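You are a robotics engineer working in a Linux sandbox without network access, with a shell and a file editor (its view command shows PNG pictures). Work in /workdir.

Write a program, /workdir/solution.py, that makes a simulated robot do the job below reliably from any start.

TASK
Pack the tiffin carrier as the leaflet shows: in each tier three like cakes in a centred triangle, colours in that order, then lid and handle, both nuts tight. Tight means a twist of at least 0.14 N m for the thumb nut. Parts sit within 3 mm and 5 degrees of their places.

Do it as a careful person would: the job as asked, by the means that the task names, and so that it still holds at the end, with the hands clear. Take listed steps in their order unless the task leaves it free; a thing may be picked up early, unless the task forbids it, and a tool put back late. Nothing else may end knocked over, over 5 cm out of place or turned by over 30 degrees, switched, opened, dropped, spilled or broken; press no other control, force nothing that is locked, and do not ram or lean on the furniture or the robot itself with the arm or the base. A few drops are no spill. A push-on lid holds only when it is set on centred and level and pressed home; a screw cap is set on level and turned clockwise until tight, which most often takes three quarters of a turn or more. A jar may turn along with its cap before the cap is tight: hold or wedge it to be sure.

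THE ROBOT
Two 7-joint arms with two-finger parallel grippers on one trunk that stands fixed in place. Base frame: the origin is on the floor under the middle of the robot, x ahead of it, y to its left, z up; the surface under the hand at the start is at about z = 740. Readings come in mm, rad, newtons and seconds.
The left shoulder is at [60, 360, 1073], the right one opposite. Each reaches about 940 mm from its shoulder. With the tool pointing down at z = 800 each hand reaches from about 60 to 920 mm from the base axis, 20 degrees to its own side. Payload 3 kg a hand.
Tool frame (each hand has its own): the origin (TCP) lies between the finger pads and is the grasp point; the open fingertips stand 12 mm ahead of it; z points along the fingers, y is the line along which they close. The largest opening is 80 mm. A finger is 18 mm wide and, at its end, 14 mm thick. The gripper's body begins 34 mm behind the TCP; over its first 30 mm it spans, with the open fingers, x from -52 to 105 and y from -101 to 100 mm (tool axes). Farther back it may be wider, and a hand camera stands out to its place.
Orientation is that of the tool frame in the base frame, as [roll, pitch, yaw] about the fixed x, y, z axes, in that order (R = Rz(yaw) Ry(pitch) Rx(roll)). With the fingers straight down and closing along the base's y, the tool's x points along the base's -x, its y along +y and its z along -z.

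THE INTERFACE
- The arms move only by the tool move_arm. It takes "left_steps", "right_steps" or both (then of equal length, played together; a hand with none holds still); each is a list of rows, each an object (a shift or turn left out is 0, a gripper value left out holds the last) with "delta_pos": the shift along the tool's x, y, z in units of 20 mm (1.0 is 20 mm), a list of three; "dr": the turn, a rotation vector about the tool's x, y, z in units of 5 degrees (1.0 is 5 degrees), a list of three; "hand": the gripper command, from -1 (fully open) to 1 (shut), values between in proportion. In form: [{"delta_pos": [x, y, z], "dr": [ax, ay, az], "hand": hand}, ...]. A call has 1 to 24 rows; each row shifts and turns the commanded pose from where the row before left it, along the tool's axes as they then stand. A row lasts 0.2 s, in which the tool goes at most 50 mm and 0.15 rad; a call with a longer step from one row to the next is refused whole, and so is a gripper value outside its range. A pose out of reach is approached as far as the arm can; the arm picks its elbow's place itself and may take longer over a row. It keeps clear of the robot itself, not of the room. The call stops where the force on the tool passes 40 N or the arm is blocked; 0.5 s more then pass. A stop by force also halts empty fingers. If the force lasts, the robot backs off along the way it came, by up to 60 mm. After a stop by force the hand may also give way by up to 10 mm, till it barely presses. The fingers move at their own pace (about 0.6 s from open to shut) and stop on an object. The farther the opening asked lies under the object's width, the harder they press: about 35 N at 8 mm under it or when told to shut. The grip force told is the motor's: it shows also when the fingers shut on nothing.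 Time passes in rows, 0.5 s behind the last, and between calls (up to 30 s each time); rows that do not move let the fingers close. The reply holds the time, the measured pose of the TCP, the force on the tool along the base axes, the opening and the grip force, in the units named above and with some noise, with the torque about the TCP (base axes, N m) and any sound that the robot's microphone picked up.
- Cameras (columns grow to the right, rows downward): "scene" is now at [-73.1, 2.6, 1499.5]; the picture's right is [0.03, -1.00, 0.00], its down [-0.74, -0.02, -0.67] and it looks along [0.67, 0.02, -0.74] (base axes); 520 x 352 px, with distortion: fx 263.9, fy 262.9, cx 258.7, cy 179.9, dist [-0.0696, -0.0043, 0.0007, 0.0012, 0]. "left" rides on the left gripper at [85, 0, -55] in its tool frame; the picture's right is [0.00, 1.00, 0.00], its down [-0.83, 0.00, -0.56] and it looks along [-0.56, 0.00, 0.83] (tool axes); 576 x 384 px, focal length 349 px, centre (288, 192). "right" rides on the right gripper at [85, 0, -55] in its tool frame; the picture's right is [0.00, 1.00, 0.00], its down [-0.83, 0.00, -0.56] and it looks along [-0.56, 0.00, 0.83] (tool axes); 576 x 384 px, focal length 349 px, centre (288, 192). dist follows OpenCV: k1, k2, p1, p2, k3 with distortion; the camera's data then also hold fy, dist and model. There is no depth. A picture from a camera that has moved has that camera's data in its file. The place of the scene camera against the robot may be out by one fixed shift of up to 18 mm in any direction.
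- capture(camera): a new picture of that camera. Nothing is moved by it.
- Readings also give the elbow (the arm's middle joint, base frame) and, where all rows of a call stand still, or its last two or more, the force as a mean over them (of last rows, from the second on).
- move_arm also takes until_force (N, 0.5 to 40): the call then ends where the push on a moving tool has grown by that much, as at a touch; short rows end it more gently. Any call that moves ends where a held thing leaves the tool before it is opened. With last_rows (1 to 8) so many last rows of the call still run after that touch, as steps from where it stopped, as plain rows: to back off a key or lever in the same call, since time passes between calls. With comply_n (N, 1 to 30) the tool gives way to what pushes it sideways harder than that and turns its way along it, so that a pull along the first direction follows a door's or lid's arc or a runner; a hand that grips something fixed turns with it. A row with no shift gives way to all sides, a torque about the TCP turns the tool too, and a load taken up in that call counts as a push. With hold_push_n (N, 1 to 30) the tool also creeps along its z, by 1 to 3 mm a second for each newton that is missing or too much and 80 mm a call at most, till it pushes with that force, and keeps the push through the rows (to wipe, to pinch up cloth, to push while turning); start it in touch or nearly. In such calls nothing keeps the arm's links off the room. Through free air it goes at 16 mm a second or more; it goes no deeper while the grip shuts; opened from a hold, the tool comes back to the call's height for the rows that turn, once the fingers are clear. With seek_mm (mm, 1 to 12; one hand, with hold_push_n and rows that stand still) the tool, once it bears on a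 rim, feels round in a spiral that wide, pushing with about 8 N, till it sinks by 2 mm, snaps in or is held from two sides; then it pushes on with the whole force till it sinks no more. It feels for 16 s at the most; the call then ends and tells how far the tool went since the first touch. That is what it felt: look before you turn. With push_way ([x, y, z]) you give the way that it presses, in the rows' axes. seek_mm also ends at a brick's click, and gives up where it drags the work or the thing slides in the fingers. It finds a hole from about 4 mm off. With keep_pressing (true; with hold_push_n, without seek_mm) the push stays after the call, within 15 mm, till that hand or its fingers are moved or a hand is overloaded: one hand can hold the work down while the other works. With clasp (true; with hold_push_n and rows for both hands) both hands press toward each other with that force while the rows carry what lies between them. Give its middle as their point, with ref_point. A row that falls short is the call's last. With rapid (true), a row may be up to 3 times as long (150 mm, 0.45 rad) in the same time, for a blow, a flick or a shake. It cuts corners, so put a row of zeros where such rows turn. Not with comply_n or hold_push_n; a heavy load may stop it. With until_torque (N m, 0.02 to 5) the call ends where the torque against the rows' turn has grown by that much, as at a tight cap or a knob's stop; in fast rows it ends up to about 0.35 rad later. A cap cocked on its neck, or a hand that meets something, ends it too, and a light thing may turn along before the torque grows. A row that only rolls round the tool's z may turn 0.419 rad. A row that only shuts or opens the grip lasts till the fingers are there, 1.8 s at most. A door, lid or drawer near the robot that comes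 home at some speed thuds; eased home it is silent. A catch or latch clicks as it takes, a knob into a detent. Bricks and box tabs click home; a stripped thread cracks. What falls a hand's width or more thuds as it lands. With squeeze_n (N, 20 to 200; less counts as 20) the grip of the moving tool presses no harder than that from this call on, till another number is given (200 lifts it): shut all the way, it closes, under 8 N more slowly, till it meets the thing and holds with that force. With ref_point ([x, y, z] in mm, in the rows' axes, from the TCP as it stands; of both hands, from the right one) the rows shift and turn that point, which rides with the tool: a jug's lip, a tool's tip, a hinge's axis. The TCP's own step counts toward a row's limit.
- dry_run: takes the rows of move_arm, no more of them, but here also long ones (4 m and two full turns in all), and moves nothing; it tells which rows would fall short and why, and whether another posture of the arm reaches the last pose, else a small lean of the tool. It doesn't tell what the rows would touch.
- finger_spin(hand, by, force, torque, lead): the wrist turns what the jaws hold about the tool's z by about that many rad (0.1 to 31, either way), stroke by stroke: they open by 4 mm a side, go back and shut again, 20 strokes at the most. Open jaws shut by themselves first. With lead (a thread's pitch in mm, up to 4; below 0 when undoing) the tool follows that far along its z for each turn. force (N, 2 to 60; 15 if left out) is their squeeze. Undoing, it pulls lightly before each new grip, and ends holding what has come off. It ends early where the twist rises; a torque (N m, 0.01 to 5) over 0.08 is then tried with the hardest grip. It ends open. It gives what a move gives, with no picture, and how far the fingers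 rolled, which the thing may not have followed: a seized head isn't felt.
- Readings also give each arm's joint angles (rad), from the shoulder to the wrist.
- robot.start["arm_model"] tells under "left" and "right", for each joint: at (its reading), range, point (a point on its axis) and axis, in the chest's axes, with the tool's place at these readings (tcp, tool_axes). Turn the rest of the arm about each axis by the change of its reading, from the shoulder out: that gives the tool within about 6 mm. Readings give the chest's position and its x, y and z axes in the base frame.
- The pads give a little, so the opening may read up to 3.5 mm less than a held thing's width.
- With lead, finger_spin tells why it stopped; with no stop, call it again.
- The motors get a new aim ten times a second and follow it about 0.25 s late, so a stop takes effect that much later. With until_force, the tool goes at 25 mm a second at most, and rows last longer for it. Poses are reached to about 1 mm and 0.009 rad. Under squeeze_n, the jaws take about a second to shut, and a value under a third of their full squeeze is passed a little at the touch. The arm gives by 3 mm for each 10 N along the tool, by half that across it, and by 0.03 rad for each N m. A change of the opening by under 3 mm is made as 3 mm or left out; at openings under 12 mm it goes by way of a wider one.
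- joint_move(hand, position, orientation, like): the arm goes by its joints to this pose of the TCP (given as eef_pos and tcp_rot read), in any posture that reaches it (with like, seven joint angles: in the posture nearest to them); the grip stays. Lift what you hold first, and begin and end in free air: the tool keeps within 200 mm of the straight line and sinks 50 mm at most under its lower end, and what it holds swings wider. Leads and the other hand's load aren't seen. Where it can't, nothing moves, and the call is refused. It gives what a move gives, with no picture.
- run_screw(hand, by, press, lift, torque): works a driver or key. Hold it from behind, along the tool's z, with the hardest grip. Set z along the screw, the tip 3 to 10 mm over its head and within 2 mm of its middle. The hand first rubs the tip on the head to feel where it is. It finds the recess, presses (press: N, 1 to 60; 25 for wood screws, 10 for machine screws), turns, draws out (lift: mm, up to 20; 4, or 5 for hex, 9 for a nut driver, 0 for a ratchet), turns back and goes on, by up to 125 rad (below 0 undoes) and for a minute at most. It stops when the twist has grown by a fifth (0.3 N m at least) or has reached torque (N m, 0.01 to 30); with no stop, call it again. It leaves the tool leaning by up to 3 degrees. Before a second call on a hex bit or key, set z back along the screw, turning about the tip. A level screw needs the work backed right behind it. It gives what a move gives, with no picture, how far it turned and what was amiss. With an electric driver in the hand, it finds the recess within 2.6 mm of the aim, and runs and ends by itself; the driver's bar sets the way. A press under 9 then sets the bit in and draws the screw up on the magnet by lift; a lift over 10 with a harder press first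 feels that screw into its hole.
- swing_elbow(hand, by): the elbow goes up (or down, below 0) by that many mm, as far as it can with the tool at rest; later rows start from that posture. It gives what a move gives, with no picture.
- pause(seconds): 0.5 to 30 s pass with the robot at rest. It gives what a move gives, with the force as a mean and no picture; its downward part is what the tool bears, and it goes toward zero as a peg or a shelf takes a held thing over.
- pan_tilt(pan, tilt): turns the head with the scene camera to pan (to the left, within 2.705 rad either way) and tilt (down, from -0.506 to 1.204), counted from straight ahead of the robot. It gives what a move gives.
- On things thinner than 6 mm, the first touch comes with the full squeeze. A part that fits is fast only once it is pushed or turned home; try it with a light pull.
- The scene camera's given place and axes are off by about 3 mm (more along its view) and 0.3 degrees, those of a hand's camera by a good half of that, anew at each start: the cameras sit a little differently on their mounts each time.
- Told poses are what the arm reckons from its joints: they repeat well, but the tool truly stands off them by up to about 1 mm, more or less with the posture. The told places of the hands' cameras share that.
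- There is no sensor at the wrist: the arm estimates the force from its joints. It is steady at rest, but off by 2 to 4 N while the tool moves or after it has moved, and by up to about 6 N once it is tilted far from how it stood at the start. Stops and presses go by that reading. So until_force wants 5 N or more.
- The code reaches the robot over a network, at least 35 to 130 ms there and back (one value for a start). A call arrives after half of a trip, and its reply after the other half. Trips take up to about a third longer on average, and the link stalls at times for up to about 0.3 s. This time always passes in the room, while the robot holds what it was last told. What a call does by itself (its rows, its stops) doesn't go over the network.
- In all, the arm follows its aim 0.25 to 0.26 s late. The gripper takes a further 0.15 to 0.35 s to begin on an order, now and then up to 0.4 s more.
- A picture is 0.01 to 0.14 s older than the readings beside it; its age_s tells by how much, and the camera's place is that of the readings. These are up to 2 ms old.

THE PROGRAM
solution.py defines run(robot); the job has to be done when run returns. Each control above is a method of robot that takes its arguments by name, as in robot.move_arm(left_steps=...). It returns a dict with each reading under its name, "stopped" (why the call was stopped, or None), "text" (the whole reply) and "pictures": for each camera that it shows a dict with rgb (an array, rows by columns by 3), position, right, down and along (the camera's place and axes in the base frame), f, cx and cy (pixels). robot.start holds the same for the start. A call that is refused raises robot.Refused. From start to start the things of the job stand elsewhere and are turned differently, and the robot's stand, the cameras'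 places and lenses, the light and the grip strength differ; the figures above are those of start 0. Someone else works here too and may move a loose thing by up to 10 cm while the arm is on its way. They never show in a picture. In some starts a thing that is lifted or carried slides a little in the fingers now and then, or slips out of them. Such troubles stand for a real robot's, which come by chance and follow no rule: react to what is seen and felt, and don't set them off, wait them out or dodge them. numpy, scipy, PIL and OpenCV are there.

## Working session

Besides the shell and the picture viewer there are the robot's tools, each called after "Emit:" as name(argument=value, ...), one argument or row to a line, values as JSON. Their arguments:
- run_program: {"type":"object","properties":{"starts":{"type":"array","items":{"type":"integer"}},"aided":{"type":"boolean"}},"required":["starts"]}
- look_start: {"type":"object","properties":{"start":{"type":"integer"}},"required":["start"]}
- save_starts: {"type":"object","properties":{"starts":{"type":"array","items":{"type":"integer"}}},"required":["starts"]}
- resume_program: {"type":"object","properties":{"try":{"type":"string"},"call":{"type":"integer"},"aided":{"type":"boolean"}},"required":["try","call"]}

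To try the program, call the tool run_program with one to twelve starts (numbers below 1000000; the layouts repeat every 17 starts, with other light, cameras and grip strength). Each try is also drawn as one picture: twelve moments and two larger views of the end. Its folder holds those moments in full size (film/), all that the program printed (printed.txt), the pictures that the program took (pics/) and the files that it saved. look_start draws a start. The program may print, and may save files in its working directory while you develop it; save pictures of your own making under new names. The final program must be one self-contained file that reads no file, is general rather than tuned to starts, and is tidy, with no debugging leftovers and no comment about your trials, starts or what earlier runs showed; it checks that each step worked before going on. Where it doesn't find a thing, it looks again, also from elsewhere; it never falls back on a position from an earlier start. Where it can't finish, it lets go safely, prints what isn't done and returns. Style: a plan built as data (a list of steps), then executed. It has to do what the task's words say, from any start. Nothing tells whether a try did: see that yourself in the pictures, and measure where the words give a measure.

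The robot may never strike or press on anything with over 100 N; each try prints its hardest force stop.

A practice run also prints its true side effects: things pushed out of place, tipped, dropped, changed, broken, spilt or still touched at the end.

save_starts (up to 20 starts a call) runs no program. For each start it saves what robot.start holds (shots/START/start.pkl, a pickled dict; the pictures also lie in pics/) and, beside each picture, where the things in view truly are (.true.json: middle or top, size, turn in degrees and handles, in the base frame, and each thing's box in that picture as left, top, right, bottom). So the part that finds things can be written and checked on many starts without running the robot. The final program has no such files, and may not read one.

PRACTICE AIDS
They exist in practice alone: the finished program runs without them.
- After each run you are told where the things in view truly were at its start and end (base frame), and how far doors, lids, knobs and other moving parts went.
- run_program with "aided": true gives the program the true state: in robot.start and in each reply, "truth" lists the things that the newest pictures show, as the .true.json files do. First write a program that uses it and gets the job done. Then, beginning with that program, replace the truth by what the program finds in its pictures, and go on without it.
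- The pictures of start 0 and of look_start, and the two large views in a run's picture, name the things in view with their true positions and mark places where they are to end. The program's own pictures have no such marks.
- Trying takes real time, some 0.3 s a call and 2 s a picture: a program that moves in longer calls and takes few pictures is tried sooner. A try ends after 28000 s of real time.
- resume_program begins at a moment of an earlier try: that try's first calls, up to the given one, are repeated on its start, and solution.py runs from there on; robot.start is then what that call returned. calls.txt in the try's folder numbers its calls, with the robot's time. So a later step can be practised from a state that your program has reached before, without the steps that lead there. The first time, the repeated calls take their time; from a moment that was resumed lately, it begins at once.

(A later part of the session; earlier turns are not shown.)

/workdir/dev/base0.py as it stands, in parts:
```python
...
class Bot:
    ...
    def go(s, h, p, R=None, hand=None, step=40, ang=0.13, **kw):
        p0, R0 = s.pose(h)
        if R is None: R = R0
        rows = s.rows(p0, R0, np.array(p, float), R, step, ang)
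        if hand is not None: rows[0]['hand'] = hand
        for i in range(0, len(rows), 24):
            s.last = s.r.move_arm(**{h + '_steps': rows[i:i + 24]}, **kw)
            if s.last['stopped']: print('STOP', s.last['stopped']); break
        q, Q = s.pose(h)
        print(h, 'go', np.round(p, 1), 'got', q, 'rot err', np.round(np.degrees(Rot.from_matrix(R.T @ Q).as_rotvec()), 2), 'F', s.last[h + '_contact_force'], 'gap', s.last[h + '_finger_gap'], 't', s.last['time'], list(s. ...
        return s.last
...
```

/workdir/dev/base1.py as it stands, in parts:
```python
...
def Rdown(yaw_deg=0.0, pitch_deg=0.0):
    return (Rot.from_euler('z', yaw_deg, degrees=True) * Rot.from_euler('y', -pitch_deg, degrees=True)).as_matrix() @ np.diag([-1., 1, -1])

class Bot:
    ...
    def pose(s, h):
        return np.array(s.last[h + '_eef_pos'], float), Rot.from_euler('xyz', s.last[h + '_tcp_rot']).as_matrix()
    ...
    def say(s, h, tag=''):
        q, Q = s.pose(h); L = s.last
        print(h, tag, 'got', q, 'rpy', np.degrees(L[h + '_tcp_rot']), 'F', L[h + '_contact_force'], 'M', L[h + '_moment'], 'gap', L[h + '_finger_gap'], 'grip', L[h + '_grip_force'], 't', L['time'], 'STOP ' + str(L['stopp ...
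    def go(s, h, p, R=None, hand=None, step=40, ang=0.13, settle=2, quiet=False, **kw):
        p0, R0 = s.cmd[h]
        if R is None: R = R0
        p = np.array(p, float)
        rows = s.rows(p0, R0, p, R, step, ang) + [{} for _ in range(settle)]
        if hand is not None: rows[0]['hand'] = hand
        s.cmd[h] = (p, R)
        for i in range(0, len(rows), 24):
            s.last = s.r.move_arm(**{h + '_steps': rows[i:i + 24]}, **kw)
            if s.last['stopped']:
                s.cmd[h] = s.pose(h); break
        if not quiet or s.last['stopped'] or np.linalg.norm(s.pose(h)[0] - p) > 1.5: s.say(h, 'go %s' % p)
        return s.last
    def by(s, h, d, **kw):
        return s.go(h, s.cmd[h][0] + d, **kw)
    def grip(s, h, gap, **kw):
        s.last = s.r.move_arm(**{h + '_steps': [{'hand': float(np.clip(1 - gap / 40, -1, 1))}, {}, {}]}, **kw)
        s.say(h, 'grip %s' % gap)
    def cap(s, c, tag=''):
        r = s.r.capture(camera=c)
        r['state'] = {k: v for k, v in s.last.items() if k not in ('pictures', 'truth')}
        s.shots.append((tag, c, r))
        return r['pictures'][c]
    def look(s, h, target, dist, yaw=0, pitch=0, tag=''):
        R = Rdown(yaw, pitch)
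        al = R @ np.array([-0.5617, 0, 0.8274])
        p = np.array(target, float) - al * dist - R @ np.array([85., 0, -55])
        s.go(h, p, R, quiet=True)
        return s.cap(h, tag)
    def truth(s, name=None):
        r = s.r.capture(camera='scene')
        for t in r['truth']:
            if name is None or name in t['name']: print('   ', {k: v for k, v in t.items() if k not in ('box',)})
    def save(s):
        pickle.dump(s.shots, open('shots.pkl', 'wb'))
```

View /workdir/tmp/s.png

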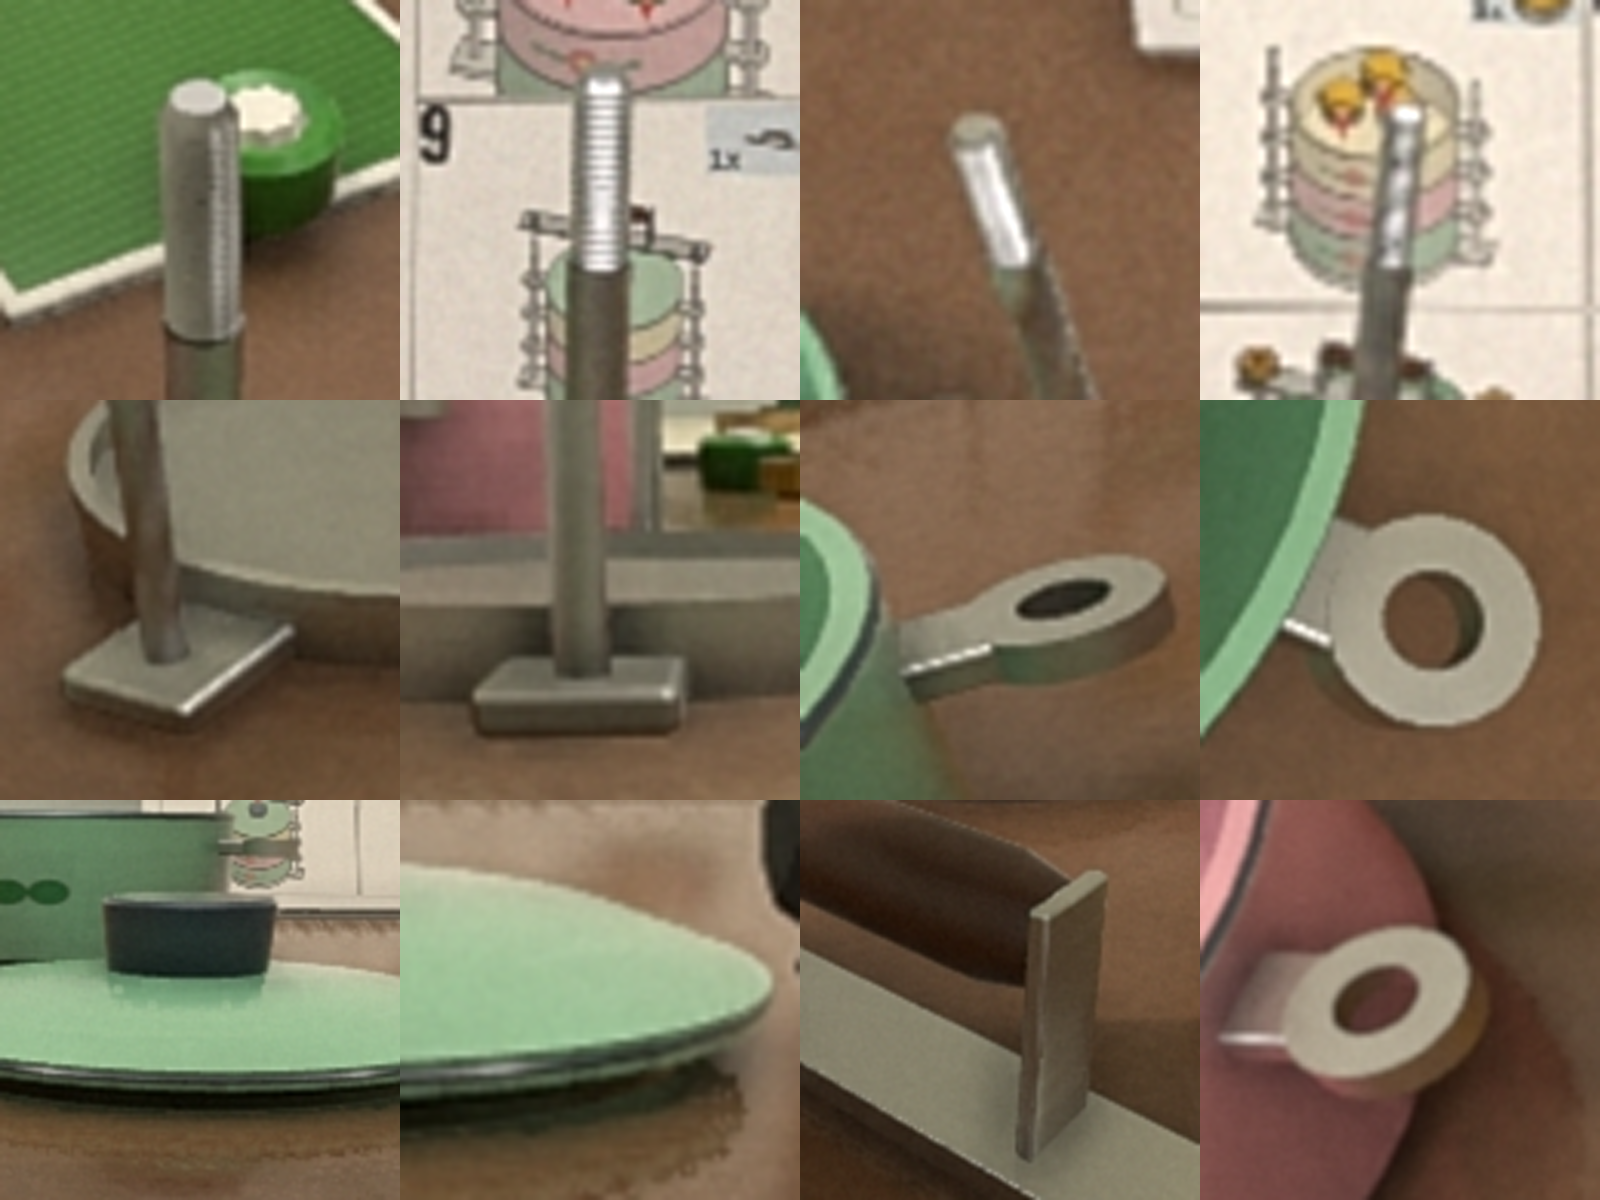

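```bash
cd /workdir; python3 - <<'EOF'
import re
s=open('dev/base1.py').read()
s=s.replace("""            if s.last['stopped']:
                s.cmd[h] = s.pose(h); break
        if not quiet or s.last['stopped'] or np.linalg.norm(s.pose(h)[0] - p) > 1.5: s.say(h, 'go %s' % p)""","""            if s.last['stopped'] or any('out of reach' in k for k in s.last):
                break
        if not quiet or s.last['stopped'] or np.linalg.norm(s.pose(h)[0] - p) > 2.5: s.say(h, 'go %s' % p)""")
s=s.replace("p0, R0 = s.cmd[h]\n        if R is None: R = R0","p0, R0 = s.pose(h)\n        if R is None: R = s.cmd[h][1]")
s=s.replace("'pictures', 'truth')})\n    def go","'pictures', 'truth', 'stops so far')} or '')\n    def go")
open('dev/base1.py','w').write(s)
EOF
cat dev/base1.py > solution.py; cat >> solution.py <<'EOF'

def run(robot):
    b = Bot(robot)
    q = dict(quiet=True)
    b.go('right', [450, -400, 1100], Rdown(0), **q)
    b.go('left', [560, 100, 1050], Rdown(-90), **q)
    b.grip('left', 40)
    b.look('right', [560, 100, 1065], 260, 90, 56, 'fingers')
    b.go('left', [560, 60, 1050], Rdown(-90), **q)
    b.cap('right', 'fingers')
    b.go('left', [560, 100, 1050], Rdown(-90), **q)
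    b.go('left', [560, 100, 1050], Rdown(0), **q)
    b.cap('right', 'fingers')
    b.go('right', [450, -400, 1100], Rdown(0), **q)
    b.go('left', [732.5, 95, 1000], Rdown(-81), **q)
    b.go('left', [732.5, 95, 1000], Rdown(-162), **q)
    b.grip('left', 24)
    b.go('left', [732.5, 95, 775], step=20)
    b.cap('left', 'over rim')
    b.go('left', [732.5, 95, 750], step=2, until_force=6)
    b.by('left', [0, 0, 0])
    p = b.pose('left')[0]
    b.go('left', p + [0, 0, 1.5])
    b.grip('left', 0)
    b.cap('left', 'rim held')
    b.by('left', [0, 0, 15], step=5)
    b.last = robot.pause(seconds=1); b.say('left')
    b.look('right', [740, 40, 800], 330, 60, 30, 'frame lifted')
    b.truth('frame')
    b.go('right', [450, -400, 1100], Rdown(0), **q)
    b.go('left', [627, 55, p[2] + 16], Rdown(-90), step=10, ang=0.06)
    b.truth('frame')
    b.go('left', [627, 55, p[2]], step=2, until_force=6)
    b.grip('left', 24)
    b.go('left', [627, 55, 1000], step=20)
    b.grip('left', 80)
    b.truth('frame')
    F = [690, 55, 830]
    for yaw, pitch, d in [(-90, -10, 330), (-45, -10, 330), (0, -10, 330), (40, -10, 330), (0, 15, 300), (-40, 25, 300)]:
        b.look('left', F, d, yaw, pitch, 'frame')
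    b.go('left', [500, 300, 1100], Rdown(0), **q)
    for yaw, pitch, d in [(60, -10, 330), (0, 0, 330), (30, 25, 300)]:
        b.look('right', F, d, yaw, pitch, 'frame')
    b.go('right', [450, -400, 1100], Rdown(0), **q)
    b.save()
EOF
```

```text
(no output)
```

Emit:
run_program(
  starts=[12],
  aided=true,
)

```text
start 12: the program ran to its end; ended at 90 s after 54 calls; force stops 1, the hardest at 40 N; side effects: none; picture: runs/006_start12/film.png
truly, at the start (base frame, mm): tiffin frame middle [752.0, 35.0, 830.0], turned -162.0 degrees; tiffin tier middle [792.0, 254.0, 763.0], turned -85.0 degrees; ang ku cake middle [658.0, -476.0, 751.0], turned -21.0 degrees; ang ku cake middle [534.0, -199.0, 751.0], turned -67.0 degrees; ang ku cake middle [699.0, -309.0, 755.0], turned -39.0 degrees; tiffin tier middle [783.0, -165.0, 763.0], turned -84.0 degrees; pandan cup cake middle [822.0, -359.0, 751.0], turned -72.0 degrees; pandan cup cake middle [530.0, -294.0, 751.0], turned -82.0 degrees; pandan cup cake middle [736.0, -428.0, 751.0], turned -30.0 degrees; tiffin tier middle [750.0, 513.0, 763.0], turned -104.0 degrees; apam cake middle [494.0, -97.0, 753.0], turned 147.0 degrees; apam cake middle [596.0, -357.0, 759.0], turned -159.0 degrees; apam cake middle [675.0, -387.0, 759.0], turned 5.0 degrees; tiffin lid middle [610.0, 297.0, 755.0], turned -88.0 degrees; tiffin handle middle [591.0, 118.0, 762.0], turned -73.0 degrees; thumb nut middle [524.0, 404.0, 747.0], turned -82.0 degrees
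truly, at the end (base frame, mm): tiffin frame middle [753.0, 36.0, 830.0], turned -162.0 degrees; tiffin tier middle [792.0, 254.0, 763.0], turned -85.0 degrees; ang ku cake middle [658.0, -476.0, 751.0], turned -21.0 degrees; ang ku cake middle [534.0, -199.0, 751.0], turned -67.0 degrees; ang ku cake middle [699.0, -309.0, 755.0], turned -39.0 degrees; tiffin tier middle [783.0, -165.0, 763.0], turned -84.0 degrees; pandan cup cake middle [822.0, -359.0, 751.0], turned -72.0 degrees; pandan cup cake middle [530.0, -294.0, 751.0], turned -82.0 degrees; pandan cup cake middle [736.0, -428.0, 751.0], turned -30.0 degrees; tiffin tier middle [750.0, 513.0, 763.0], turned -104.0 degrees; apam cake middle [494.0, -97.0, 753.0], turned 147.0 degrees; apam cake middle [596.0, -357.0, 759.0], turned -159.0 degrees; apam cake middle [675.0, -387.0, 759.0], turned 5.0 degrees; tiffin lid middle [610.0, 297.0, 755.0], turned -88.0 degrees; tiffin handle middle [591.0, 118.0, 762.0], turned -73.0 degrees; thumb nut middle [524.0, 404.0, 747.0], turned -82.0 degrees
d): the force on the tool changed by as much as was asked; the commanded pose now lies on the row's line, as far along as the tool got {'stopped in row 11 (left hand)': "the force on the tool changed by as much as was asked; the commanded pose now lies on the row's line, as far along as the tool got"}
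left go [732.5  95.  750. ] got [733.6  94.4 759.9] rpy [179.45  -0.11  17.82] F [-6.1, 3.5, 18.9] M [-0.23, 0.12, -0.13] gap 23.2 grip 0.0 t 36.3  
left go [733.6  94.4 761.4] got [733.6  94.3 760. ] rpy [179.91  -0.11  18.11] F [-4.8, 2.4, 18.5] M [-0.2, 0.16, -0.19] gap 23.2 grip 0.0 t 37.5  
left grip 0 got [734.1  95.2 760.2] rpy [179.91   0.    18.39] F [-0.4, -1.0, 1.6] M [0.09, -0.1, -0.17] gap 6.2 grip 0.3 t 38.6 STOP stopped in row 1 (left hand): the force on the tool passed its limit at 40 N (the readings are from after the stop); the commanded pose is now the measured one {'stopped in row 1 (left hand)': 'the force on the tool passed its limit at 40 N (the readings are from after the stop); the commanded pose is now the measured one'}
left go [733.6  94.4 776.4] got [733.7  94.6 776. ] rpy [-179.97    0.     17.99] F [0.1, 0.9, 0.6] M [-0.15, 0.03, -0.22] gap 6.4 grip 0.0 t 40.4  
left  got [733.7  94.6 776. ] rpy [-179.97    0.     17.99] F [-0.1, 0.9, 0.5] M [-0.13, 0.02, -0.24] gap 6.4 grip 0.0 t 42.0  
    {'name': 'tiffin frame', 'centre': [753.0, 36.0, 830.0], 'size': [180.0, 130.0, 180.0], 'yaw': -162.0, 'tilt': 0, 'foot_top_z': [740.0, 920.0]}
left go [627.   55.  775.9] got [627.5  55.  775.6] rpy [-179.85   -0.17   90.24] F [1.8, 0.3, -0.8] M [-0.04, 0.29, -0.14] gap 6.4 grip 0.0 t 53.1  
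    {'name': 'tiffin frame', 'centre': [753.0, 36.0, 830.0], 'size': [180.0, 130.0, 180.0], 'yaw': -162.0, 'tilt': 0, 'foot_top_z': [740.0, 920.0]}
left go [627.   55.  759.9] got [626.4  54.7 760.1] rpy [-179.91   -0.23   90.13] F [-0.2, -0.2, 1.5] M [0.2, -0.03, -0.03] gap 6.4 grip 0.0 t 55.7  
left grip 24 got [626.4  54.7 760.2] rpy [-179.91   -0.23   89.61] F [0.5, 1.1, 0.8] M [0.08, 0.07, -0.05] gap 24.4 grip 0.0 t 57.3  
left go [ 627.   55. 1000.] got [ 625.6   56.5 1000.3] rpy [179.79   0.29  90.41] F [-0.2, 0.1, -0.1] M [0.06, 0.06, -0.23] gap 24.4 grip 0.0 t 60.6  
left grip 80 got [ 625.7   56.5 1000.2] rpy [179.79   0.17  90.41] F [0.0, 0.2, 0.1] M [0.07, 0.07, -0.25] gap 80.0 grip 0.2 t 62.8  
    {'name': 'tiffin frame', 'centre': [753.0, 36.0, 830.0], 'size': [180.0, 130.0, 180.0], 'yaw': -162.0, 'tilt': 0, 'foot_top_z': [740.0, 920.0]}
```

```bash
cd /workdir; cat runs/006_start12/printed.txt | cut -c1-330;  python3 dev/show.py 006_start12 "[1,2,4,5]" 2 1.5
```

```text
left grip 40 got [ 559.8   99.8 1049.6] rpy [180.02  -0.23  89.9 ] F [-1.2, 0.5, 0.2] M [-0.15, -0.01, -0.21] gap 40.0 grip 0.0 t 7.5  
left grip 24 got [ 732.6   94.5 1000.7] rpy [179.62  -0.11  17.88] F [0.3, -1.1, -0.3] M [0.15, 0.05, -0.19] gap 24.0 grip 0.1 t 29.0  
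left go [732.5  95.  775. ] got [732.9  95.5 774.9] rpy [179.97   0.    17.88] F [-1.4, -0.6, -0.3] M [-0.04, -0.16, -0.01] gap 24.0 grip 0.0 t 32.3  
left go [732.5  95.  750. ] got [732.6  95.  760.2] rpy [179.97   0.11  17.88] F [-1.1, -0.1, 0.4] M [0.13, 0.01, -0.12] gap 23.8 grip 0.0 t 35.1 STOP stopped in row 11 (left hand): the force on the tool changed by as much as was asked; the commanded pose now lies on the row's line, as far along as the tool got {'stopped in row 
left go [732.5  95.  750. ] got [733.6  94.4 759.9] rpy [179.45  -0.11  17.82] F [-6.1, 3.5, 18.9] M [-0.23, 0.12, -0.13] gap 23.2 grip 0.0 t 36.3  
left go [733.6  94.4 761.4] got [733.6  94.3 760. ] rpy [179.91  -0.11  18.11] F [-4.8, 2.4, 18.5] M [-0.2, 0.16, -0.19] gap 23.2 grip 0.0 t 37.5  
left grip 0 got [734.1  95.2 760.2] rpy [179.91   0.    18.39] F [-0.4, -1.0, 1.6] M [0.09, -0.1, -0.17] gap 6.2 grip 0.3 t 38.6 STOP stopped in row 1 (left hand): the force on the tool passed its limit at 40 N (the readings are from after the stop); the commanded pose is now the measured one {'stopped in row 1 (left hand)': 'th
left go [733.6  94.4 776.4] got [733.7  94.6 776. ] rpy [-179.97    0.     17.99] F [0.1, 0.9, 0.6] M [-0.15, 0.03, -0.22] gap 6.4 grip 0.0 t 40.4  
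left  got [733.7  94.6 776. ] rpy [-179.97    0.     17.99] F [-0.1, 0.9, 0.5] M [-0.13, 0.02, -0.24] gap 6.4 grip 0.0 t 42.0  
    {'name': 'tiffin frame', 'centre': [753.0, 36.0, 830.0], 'size': [180.0, 130.0, 180.0], 'yaw': -162.0, 'tilt': 0, 'foot_top_z': [740.0, 920.0]}
left go [627.   55.  775.9] got [627.5  55.  775.6] rpy [-179.85   -0.17   90.24] F [1.8, 0.3, -0.8] M [-0.04, 0.29, -0.14] gap 6.4 grip 0.0 t 53.1  
    {'name': 'tiffin frame', 'centre': [753.0, 36.0, 830.0], 'size': [180.0, 130.0, 180.0], 'yaw': -162.0, 'tilt': 0, 'foot_top_z': [740.0, 920.0]}
left go [627.   55.  759.9] got [626.4  54.7 760.1] rpy [-179.91   -0.23   90.13] F [-0.2, -0.2, 1.5] M [0.2, -0.03, -0.03] gap 6.4 grip 0.0 t 55.7  
left grip 24 got [626.4  54.7 760.2] rpy [-179.91   -0.23   89.61] F [0.5, 1.1, 0.8] M [0.08, 0.07, -0.05] gap 24.4 grip 0.0 t 57.3  
left go [ 627.   55. 1000.] got [ 625.6   56.5 1000.3] rpy [179.79   0.29  90.41] F [-0.2, 0.1, -0.1] M [0.06, 0.06, -0.23] gap 24.4 grip 0.0 t 60.6  
left grip 80 got [ 625.7   56.5 1000.2] rpy [179.79   0.17  90.41] F [0.0, 0.2, 0.1] M [0.07, 0.07, -0.25] gap 80.0 grip 0.2 t 62.8  
    {'name': 'tiffin frame', 'centre': [753.0, 36.0, 830.0], 'size': [180.0, 130.0, 180.0], 'yaw': -162.0, 'tilt': 0, 'foot_top_z': [740.0, 920.0]}
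```

View /workdir/tmp/s.png

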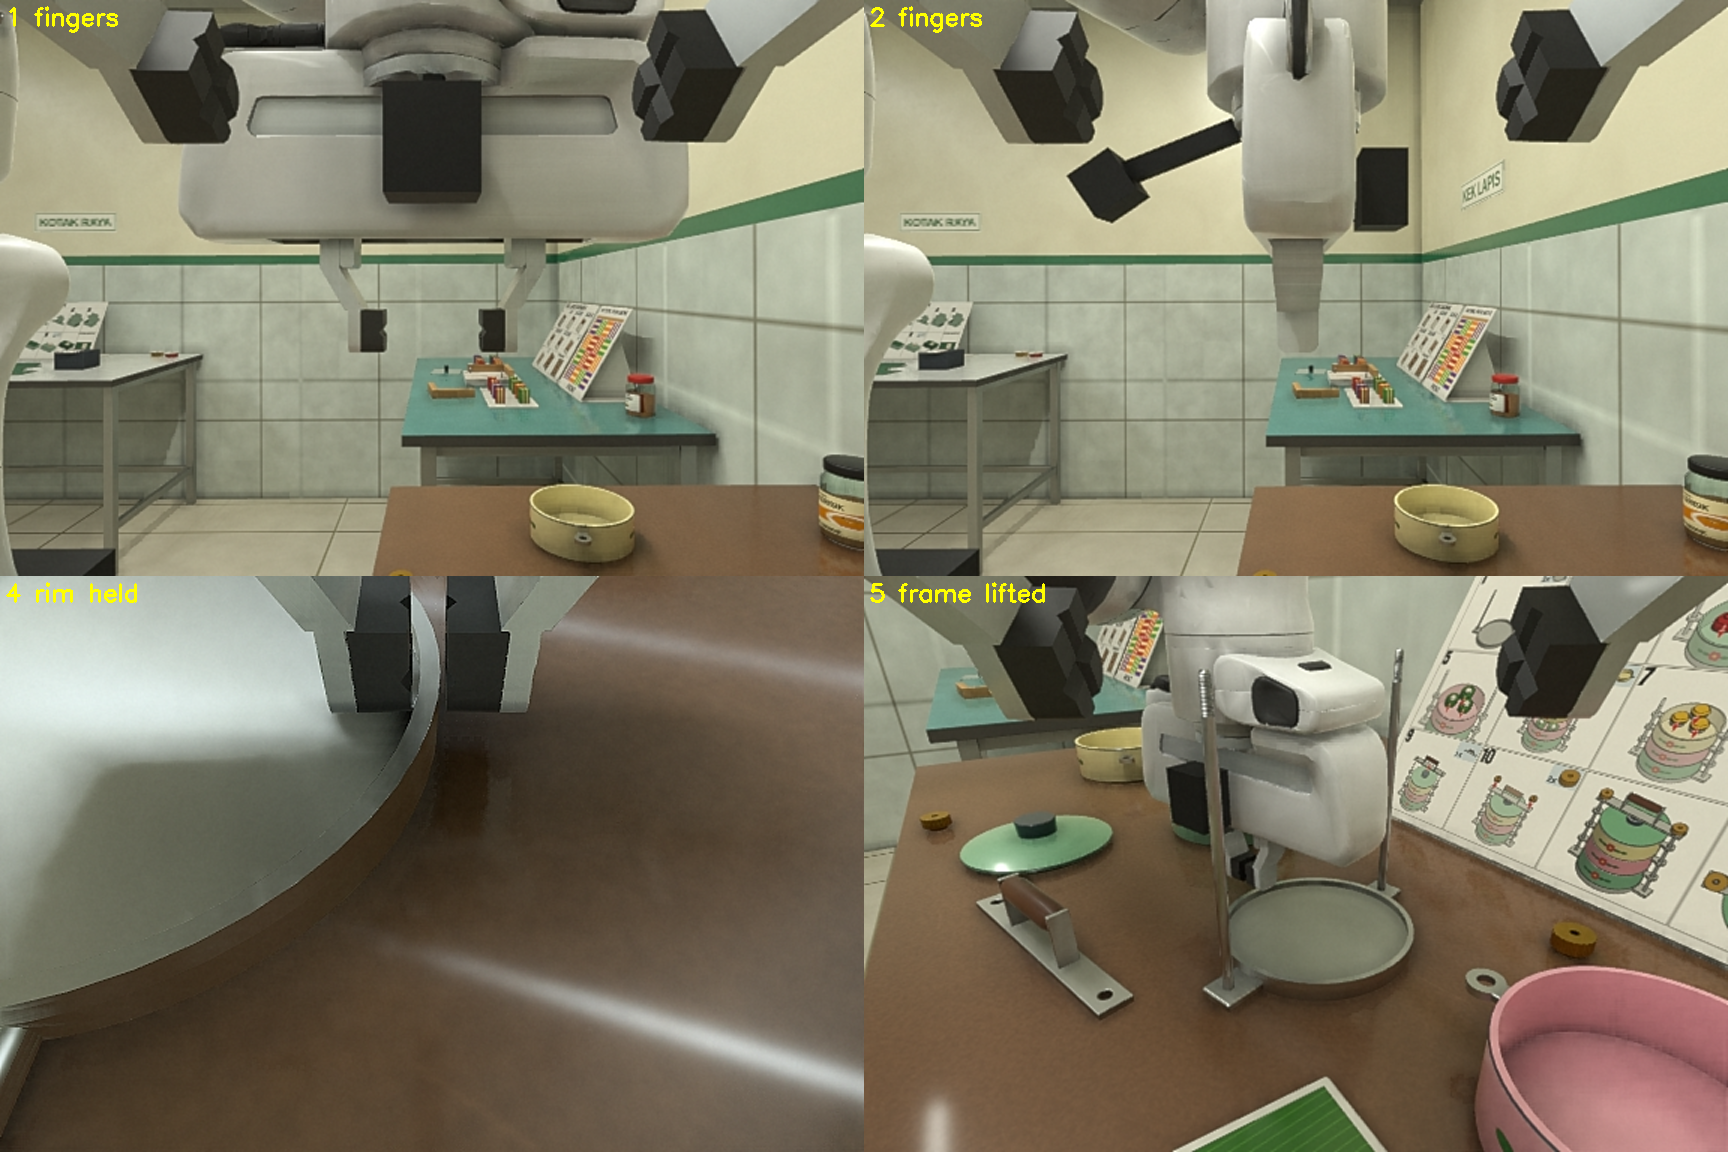

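```bash
cd /workdir; sed -i "s/'STOP ' + str(L\['stopped'\]) if/'STOP ' + str(L['stopped'])[:90] if/; s/{k: v for k, v in L.items() if not k.startswith((/{k: str(v)[:150] for k, v in L.items() if not k.startswith(('stopped', /" dev/base1.py; cat dev/base1.py > solution.py; cat >> solution.py <<'EOF'

def run(robot):
    b = Bot(robot)
    q = dict(quiet=True)
    b.go('right', [450, -400, 1100], Rdown(0), **q)
    b.go('left', [732.5, 95, 1000], Rdown(-81), **q)
    b.go('left', [732.5, 95, 1000], Rdown(-162), **q)
    b.grip('left', 24)
    b.go('left', [732.5, 95, 775], step=20, **q)
    b.go('left', [732.5, 95, 761], step=4)
    b.grip('left', 0)
    b.go('left', [627, 55, 761.5], Rdown(-90), step=8, ang=0.05)
    b.truth('frame')
    b.grip('left', 24)
    b.go('left', [627, 55, 1000], step=20, **q)
    b.grip('left', 80)
    F = [690, 55, 840]
    for yaw, pitch, d in [(-90, -10, 330), (-45, -10, 330), (0, -10, 330), (40, -10, 330), (0, 15, 300), (-40, 25, 300)]:
        b.look('left', F, d, yaw, pitch, 'frame')
    b.go('left', [690, 134, 980], Rdown(0), **q)
    b.grip('left', 24)
    b.go('left', [690, 134, 905], step=10, **q)
    b.last = robot.pause(seconds=1); b.say('left')
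    b.grip('left', 0)
    b.by('left', [0, 0, 25], step=5)
    b.last = robot.pause(seconds=1); b.say('left')
    b.truth('frame')
    b.by('left', [0, 0, -25], step=5)
    b.grip('left', 24)
    b.by('left', [0, 0, 80], **q)
    b.grip('left', 80)
    for yaw, pitch, d in [(0, 0, 240), (-50, -10, 240), (40, 0, 240), (0, -25, 240), (0, 25, 240)]:
        b.look('left', [792, 254, 775], d, yaw, pitch, 'tier')
    b.go('left', [729.5, 248.5, 900], Rdown(95), **q)
    b.grip('left', 24)
    b.go('left', [729.5, 248.5, 777], step=15)
    b.last = robot.pause(seconds=1); b.say('left')
    b.grip('left', 0)
    b.by('left', [0, 0, 100], step=20)
    b.last = robot.pause(seconds=1); b.say('left')
    b.truth('tier')
    b.go('left', [600, 300, 990], Rdown(0), **q)
    b.go('left', [600, 300, 990], Rdown(-90), **q)
    b.go('left', [753, 55, 985], Rdown(-90), **q)
    b.go('left', [753, 55, 965], Rdown(-90))
    b.cap('left', 'held')
    for yaw, pitch, d in [(60, 15, 280), (40, 10, 280), (15, 15, 290), (15, 30, 280), (0, 0, 330)]:
        b.look('right', [690, 55, 935], d, yaw, pitch, 'held')
    b.truth('tier')
    b.save()
EOF
```

```text
(no output)
```

Emit:
run_program(
  starts=[12],
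  aided=true,
)

```text
start 12: the program ran to its end; ended at 111 s after 71 calls; force stops 0; side effects: tingkat tier0 is still touched; picture: runs/007_start12/film.png
truly, at the start (base frame, mm): tiffin frame middle [752.0, 35.0, 830.0], turned -162.0 degrees; tiffin tier middle [792.0, 254.0, 763.0], turned -85.0 degrees; ang ku cake middle [658.0, -476.0, 751.0], turned -21.0 degrees; ang ku cake middle [534.0, -199.0, 751.0], turned -67.0 degrees; ang ku cake middle [699.0, -309.0, 755.0], turned -39.0 degrees; tiffin tier middle [783.0, -165.0, 763.0], turned -84.0 degrees; pandan cup cake middle [822.0, -359.0, 751.0], turned -72.0 degrees; pandan cup cake middle [530.0, -294.0, 751.0], turned -82.0 degrees; pandan cup cake middle [736.0, -428.0, 751.0], turned -30.0 degrees; tiffin tier middle [750.0, 513.0, 763.0], turned -104.0 degrees; apam cake middle [494.0, -97.0, 753.0], turned 147.0 degrees; apam cake middle [596.0, -357.0, 759.0], turned -159.0 degrees; apam cake middle [675.0, -387.0, 759.0], turned 5.0 degrees; tiffin lid middle [610.0, 297.0, 755.0], turned -88.0 degrees; tiffin handle middle [591.0, 118.0, 762.0], turned -73.0 degrees; thumb nut middle [524.0, 404.0, 747.0], turned -82.0 degrees
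truly, at the end (base frame, mm): tiffin frame middle [689.0, 55.0, 830.0], turned -94.0 degrees; tiffin tier middle [691.0, 55.0, 952.0], turned 89.0 degrees; ang ku cake middle [658.0, -476.0, 751.0], turned -21.0 degrees; ang ku cake middle [534.0, -199.0, 751.0], turned -67.0 degrees; ang ku cake middle [699.0, -309.0, 755.0], turned -39.0 degrees; tiffin tier middle [783.0, -165.0, 763.0], turned -84.0 degrees; pandan cup cake middle [822.0, -359.0, 751.0], turned -72.0 degrees; pandan cup cake middle [530.0, -294.0, 751.0], turned -82.0 degrees; pandan cup cake middle [736.0, -428.0, 751.0], turned -30.0 degrees; tiffin tier middle [750.0, 513.0, 763.0], turned -104.0 degrees; apam cake middle [494.0, -97.0, 753.0], turned 147.0 degrees; apam cake middle [596.0, -357.0, 759.0], turned -159.0 degrees; apam cake middle [675.0, -387.0, 759.0], turned 5.0 degrees; tiffin lid middle [610.0, 297.0, 755.0], turned -88.0 degrees; tiffin handle middle [591.0, 118.0, 762.0], turned -73.0 degrees; thumb nut middle [524.0, 404.0, 747.0], turned -82.0 degrees
863.0], 'size': [178.0, 129.0, 47.0], 'yaw': -86.0, 'tilt': 1, 'foot_top_z': [838.0, 887.0]}
    {'name': 'tiffin tier', 'centre': [783.0, -165.0, 763.0], 'size': [178.0, 129.0, 47.0], 'yaw': -84.0, 'tilt': 0, 'foot_top_z': [740.0, 787.0]}
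    {'name': 'tiffin tier', 'centre': [750.0, 513.0, 763.0], 'size': [178.0, 129.0, 47.0], 'yaw': -104.0, 'tilt': 0, 'foot_top_z': [740.0, 787.0]}
left go [753.  55. 965.] got [752.9  55.5 965.6] rpy [-179.91    0.     89.9 ] F [-0.8, -0.3, -1.9] M [0.09, -0.18, -0.03] gap 4.0 grip 22.4 t 104.8  
right go [ 632.23  -45.06 1086.95] got [ 615.7  -78.9 1088.2] rpy [ 179.39   13.58 -126.11] F [-1.4, -0.3, 1.7] M [0.09, 0.07, 0.11] gap 80.0 grip 0.2 t 107.4  {'right hand out of reach, approached as far as the arm can': 'row 10 (row 10: the arm would meet the other arm; short by 39.0 mm and 0.105 rad)'}
right go [ 611.97  -10.47 1096.44] got [ 615.5  -79.9 1088.6] rpy [ 179.39   13.58 -126.11] F [-1.8, 0.0, 2.2] M [0.08, 0.02, 0.08] gap 80.0 grip 0.0 t 108.2  {'right hand out of reach, approached as far as the arm can': 'row 1 (row 1: the arm would meet the other arm; short by 35.0 mm and 0.122 rad)'}
right go [ 571.09   23.14 1093.48] got [ 615.5  -79.8 1088.6] rpy [ 179.39   13.58 -126.11] F [-1.5, -0.1, 2.0] M [0.08, 0.04, 0.09] gap 80.0 grip 0.1 t 109.0  {'right hand out of reach, approached as far as the arm can': 'row 1 (row 1: the arm would meet the other arm; short by 19.0 mm and 0.122 rad)'}
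right go [ 544.21   15.94 1051.86] got [ 614.3  -78.7 1088.4] rpy [ 179.39   13.58 -126.11] F [-1.7, 0.0, 2.0] M [0.05, 0.02, 0.05] gap 80.0 grip 0.0 t 109.8  {'right hand out of reach, approached as far as the arm can': 'row 1 (row 1: the arm would meet the other arm; short by 19.0 mm and 0.122 rad)'}
right go [ 589.64   55.   1153.04] got [ 614.3  -78.8 1088.4] rpy [ 179.39   13.58 -126.11] F [-1.5, 0.0, 1.8] M [0.06, 0.05, 0.04] gap 80.0 grip 0.1 t 110.6  {'right hand out of reach, approached as far as the arm can': 'row 1 (row 1: the arm would meet the other arm; short by 19.0 mm and 0.122 rad)'}
    {'name': 'tiffin tier', 'centre': [691.0, 55.0, 952.0], 'size': [178.0, 129.0, 47.0], 'yaw': 89.0, 'tilt': 0, 'foot_top_z': [928.0, 976.0]}
    {'name': 'tiffin tier', 'centre': [783.0, -165.0, 763.0], 'size': [178.0, 129.0, 47.0], 'yaw': -84.0, 'tilt': 0, 'foot_top_z': [740.0, 787.0]}
    {'name': 'tiffin tier', 'centre': [750.0, 513.0, 763.0], 'size': [178.0, 129.0, 47.0], 'yaw': -104.0, 'tilt': 0, 'foot_top_z': [740.0, 787.0]}
```

```bash
cd /workdir; cat runs/007_start12/printed.txt | cut -c1-250 | head -24;  python3 dev/show.py 007_start12 "range(11,17)" 3 1
```

```text
left grip 24 got [732.8  95.1 999.5] rpy [-179.91   -0.17   18.22] F [0.1, -0.2, 0.4] M [0.07, 0.1, -0.21] gap 23.8 grip 0.1 t 10.4  
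left go [732.5  95.  761. ] got [732.8  95.1 761.2] rpy [179.62  -0.11  17.7 ] F [-0.4, -1.6, 0.6] M [0.06, -0.15, -0.07] gap 23.8 grip 0.1 t 15.5  
left grip 0 got [732.8  95.2 761.3] rpy [179.62  -0.11  17.93] F [-1.0, -1.3, -0.1] M [0.06, -0.23, 0.05] gap 4.4 grip 22.6 t 17.2  
left go [627.   55.  761.5] got [627.2  54.3 761.3] rpy [179.97   0.11  89.84] F [0.4, -1.0, -0.8] M [0.14, -0.05, -0.09] gap 4.2 grip 22.5 t 24.7  
    {'name': 'tiffin frame', 'centre': [690.0, 53.0, 830.0], 'size': [180.0, 130.0, 180.0], 'yaw': -94.0, 'tilt': 0, 'foot_top_z': [740.0, 921.0]}
left grip 24 got [627.2  54.4 761.4] rpy [-179.91   -0.17   89.67] F [-0.2, -2.4, -0.6] M [0.23, -0.12, -0.1] gap 24.2 grip 0.0 t 27.1  
left grip 80 got [627.4  55.6 999.6] rpy [180.02  -0.17  90.18] F [-0.9, -0.6, -0.1] M [0.09, 0.03, -0.07] gap 80.0 grip 0.0 t 32.2  
left grip 24 got [690.  133.4 979.4] rpy [ 179.97   -0.52 -179.97] F [-1.1, -1.3, -1.4] M [-0.01, -0.15, -0.21] gap 23.8 grip 0.0 t 49.8  
left  got [690.8 134.4 904.9] rpy [179.97  -0.11 180.02] F [-0.1, 1.0, 0.0] M [-0.15, 0.03, -0.05] gap 23.8 grip 0.1 t 53.9  
left grip 0 got [690.7 134.2 904.9] rpy [179.97  -0.11 180.02] F [0.2, 0.3, -0.4] M [-0.11, 0.08, -0.12] gap 6.4 grip 23.2 t 55.6  
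left go [690. 134. 930.] got [690.2 134.8 930.3] rpy [179.79   0.23 179.97] F [-1.8, -0.7, -5.3] M [0.47, -0.29, -0.14] gap 6.4 grip 23.5 t 57.8  
left  got [690.1 134.9 930.2] rpy [179.79   0.23 179.97] F [-1.7, -0.8, -5.5] M [0.47, -0.27, -0.13] gap 6.4 grip 23.0 t 59.3  
    {'name': 'tiffin frame', 'centre': [689.0, 59.0, 851.0], 'size': [180.0, 130.0, 180.0], 'yaw': -94.0, 'tilt': 3, 'foot_top_z': [757.0, 946.0]}
left go [690. 134. 905.] got [689.7 133.6 906.4] rpy [-179.28    0.23 -179.91] F [0.3, 0.6, -2.5] M [0.19, 0.08, -0.02] gap 6.4 grip 22.8 t 61.5  
left grip 24 got [690.1 132.8 904.9] rpy [-179.79    0.23 -179.91] F [-1.3, 0.8, 0.0] M [0.03, 0.09, -0.14] gap 24.4 grip 0.1 t 63.1  
left grip 80 got [690.1 134.6 985.4] rpy [-179.79   -0.23  179.68] F [-0.7, -0.6, 1.0] M [-0.01, 0.0, -0.09] gap 80.0 grip 0.0 t 66.4  
left go [807.54 254.   926.17] got [790.4 244.7 923.6] rpy [ 178.02  -17.3  -167.42] F [0.0, 1.5, 1.0] M [-0.17, -0.12, 0.03] gap 80.0 grip 0.2 t 76.0  {'left hand out of reach, approached as far as the arm can': 'row 6 (row 6: the arm is stretched; 
left grip 24 got [730.1 249.  900.4] rpy [-179.97    0.17  -84.8 ] F [0.1, 0.2, 0.3] M [-0.12, 0.15, -0.13] gap 24.0 grip 0.0 t 84.1  
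left go [729.5 248.5 777. ] got [729.4 248.2 776.7] rpy [179.91  -0.17 -84.8 ] F [0.7, -0.5, 0.2] M [0.01, -0.01, -0.18] gap 24.0 grip 0.0 t 86.9  
left  got [729.4 248.2 776.9] rpy [179.91  -0.17 -84.8 ] F [0.6, -0.4, 0.0] M [0.01, -0.02, -0.19] gap 24.0 grip 0.1 t 88.6  
left grip 0 got [729.4 248.3 777. ] rpy [-179.91   -0.17  -84.74] F [0.4, -0.1, -0.3] M [0.05, -0.15, -0.11] gap 4.0 grip 22.9 t 90.1  
left go [729.5 248.5 877. ] got [729.1 248.2 876.9] rpy [179.62  -0.17 -85.31] F [0.5, -0.5, -0.4] M [-0.01, 0.22, -0.21] gap 4.0 grip 22.9 t 92.2  
left  got [729.1 248.2 876.8] rpy [179.62  -0.17 -85.31] F [0.6, -0.6, -0.3] M [0.0, 0.24, -0.2] gap 4.0 grip 23.1 t 93.8  
    {'name': 'tiffin tier', 'centre': [791.0, 253.0, 863.0], 'size': [178.0, 129.0, 47.0], 'yaw': -86.0, 'tilt': 1, 'foot_top_z': [838.0, 887.0]}
```

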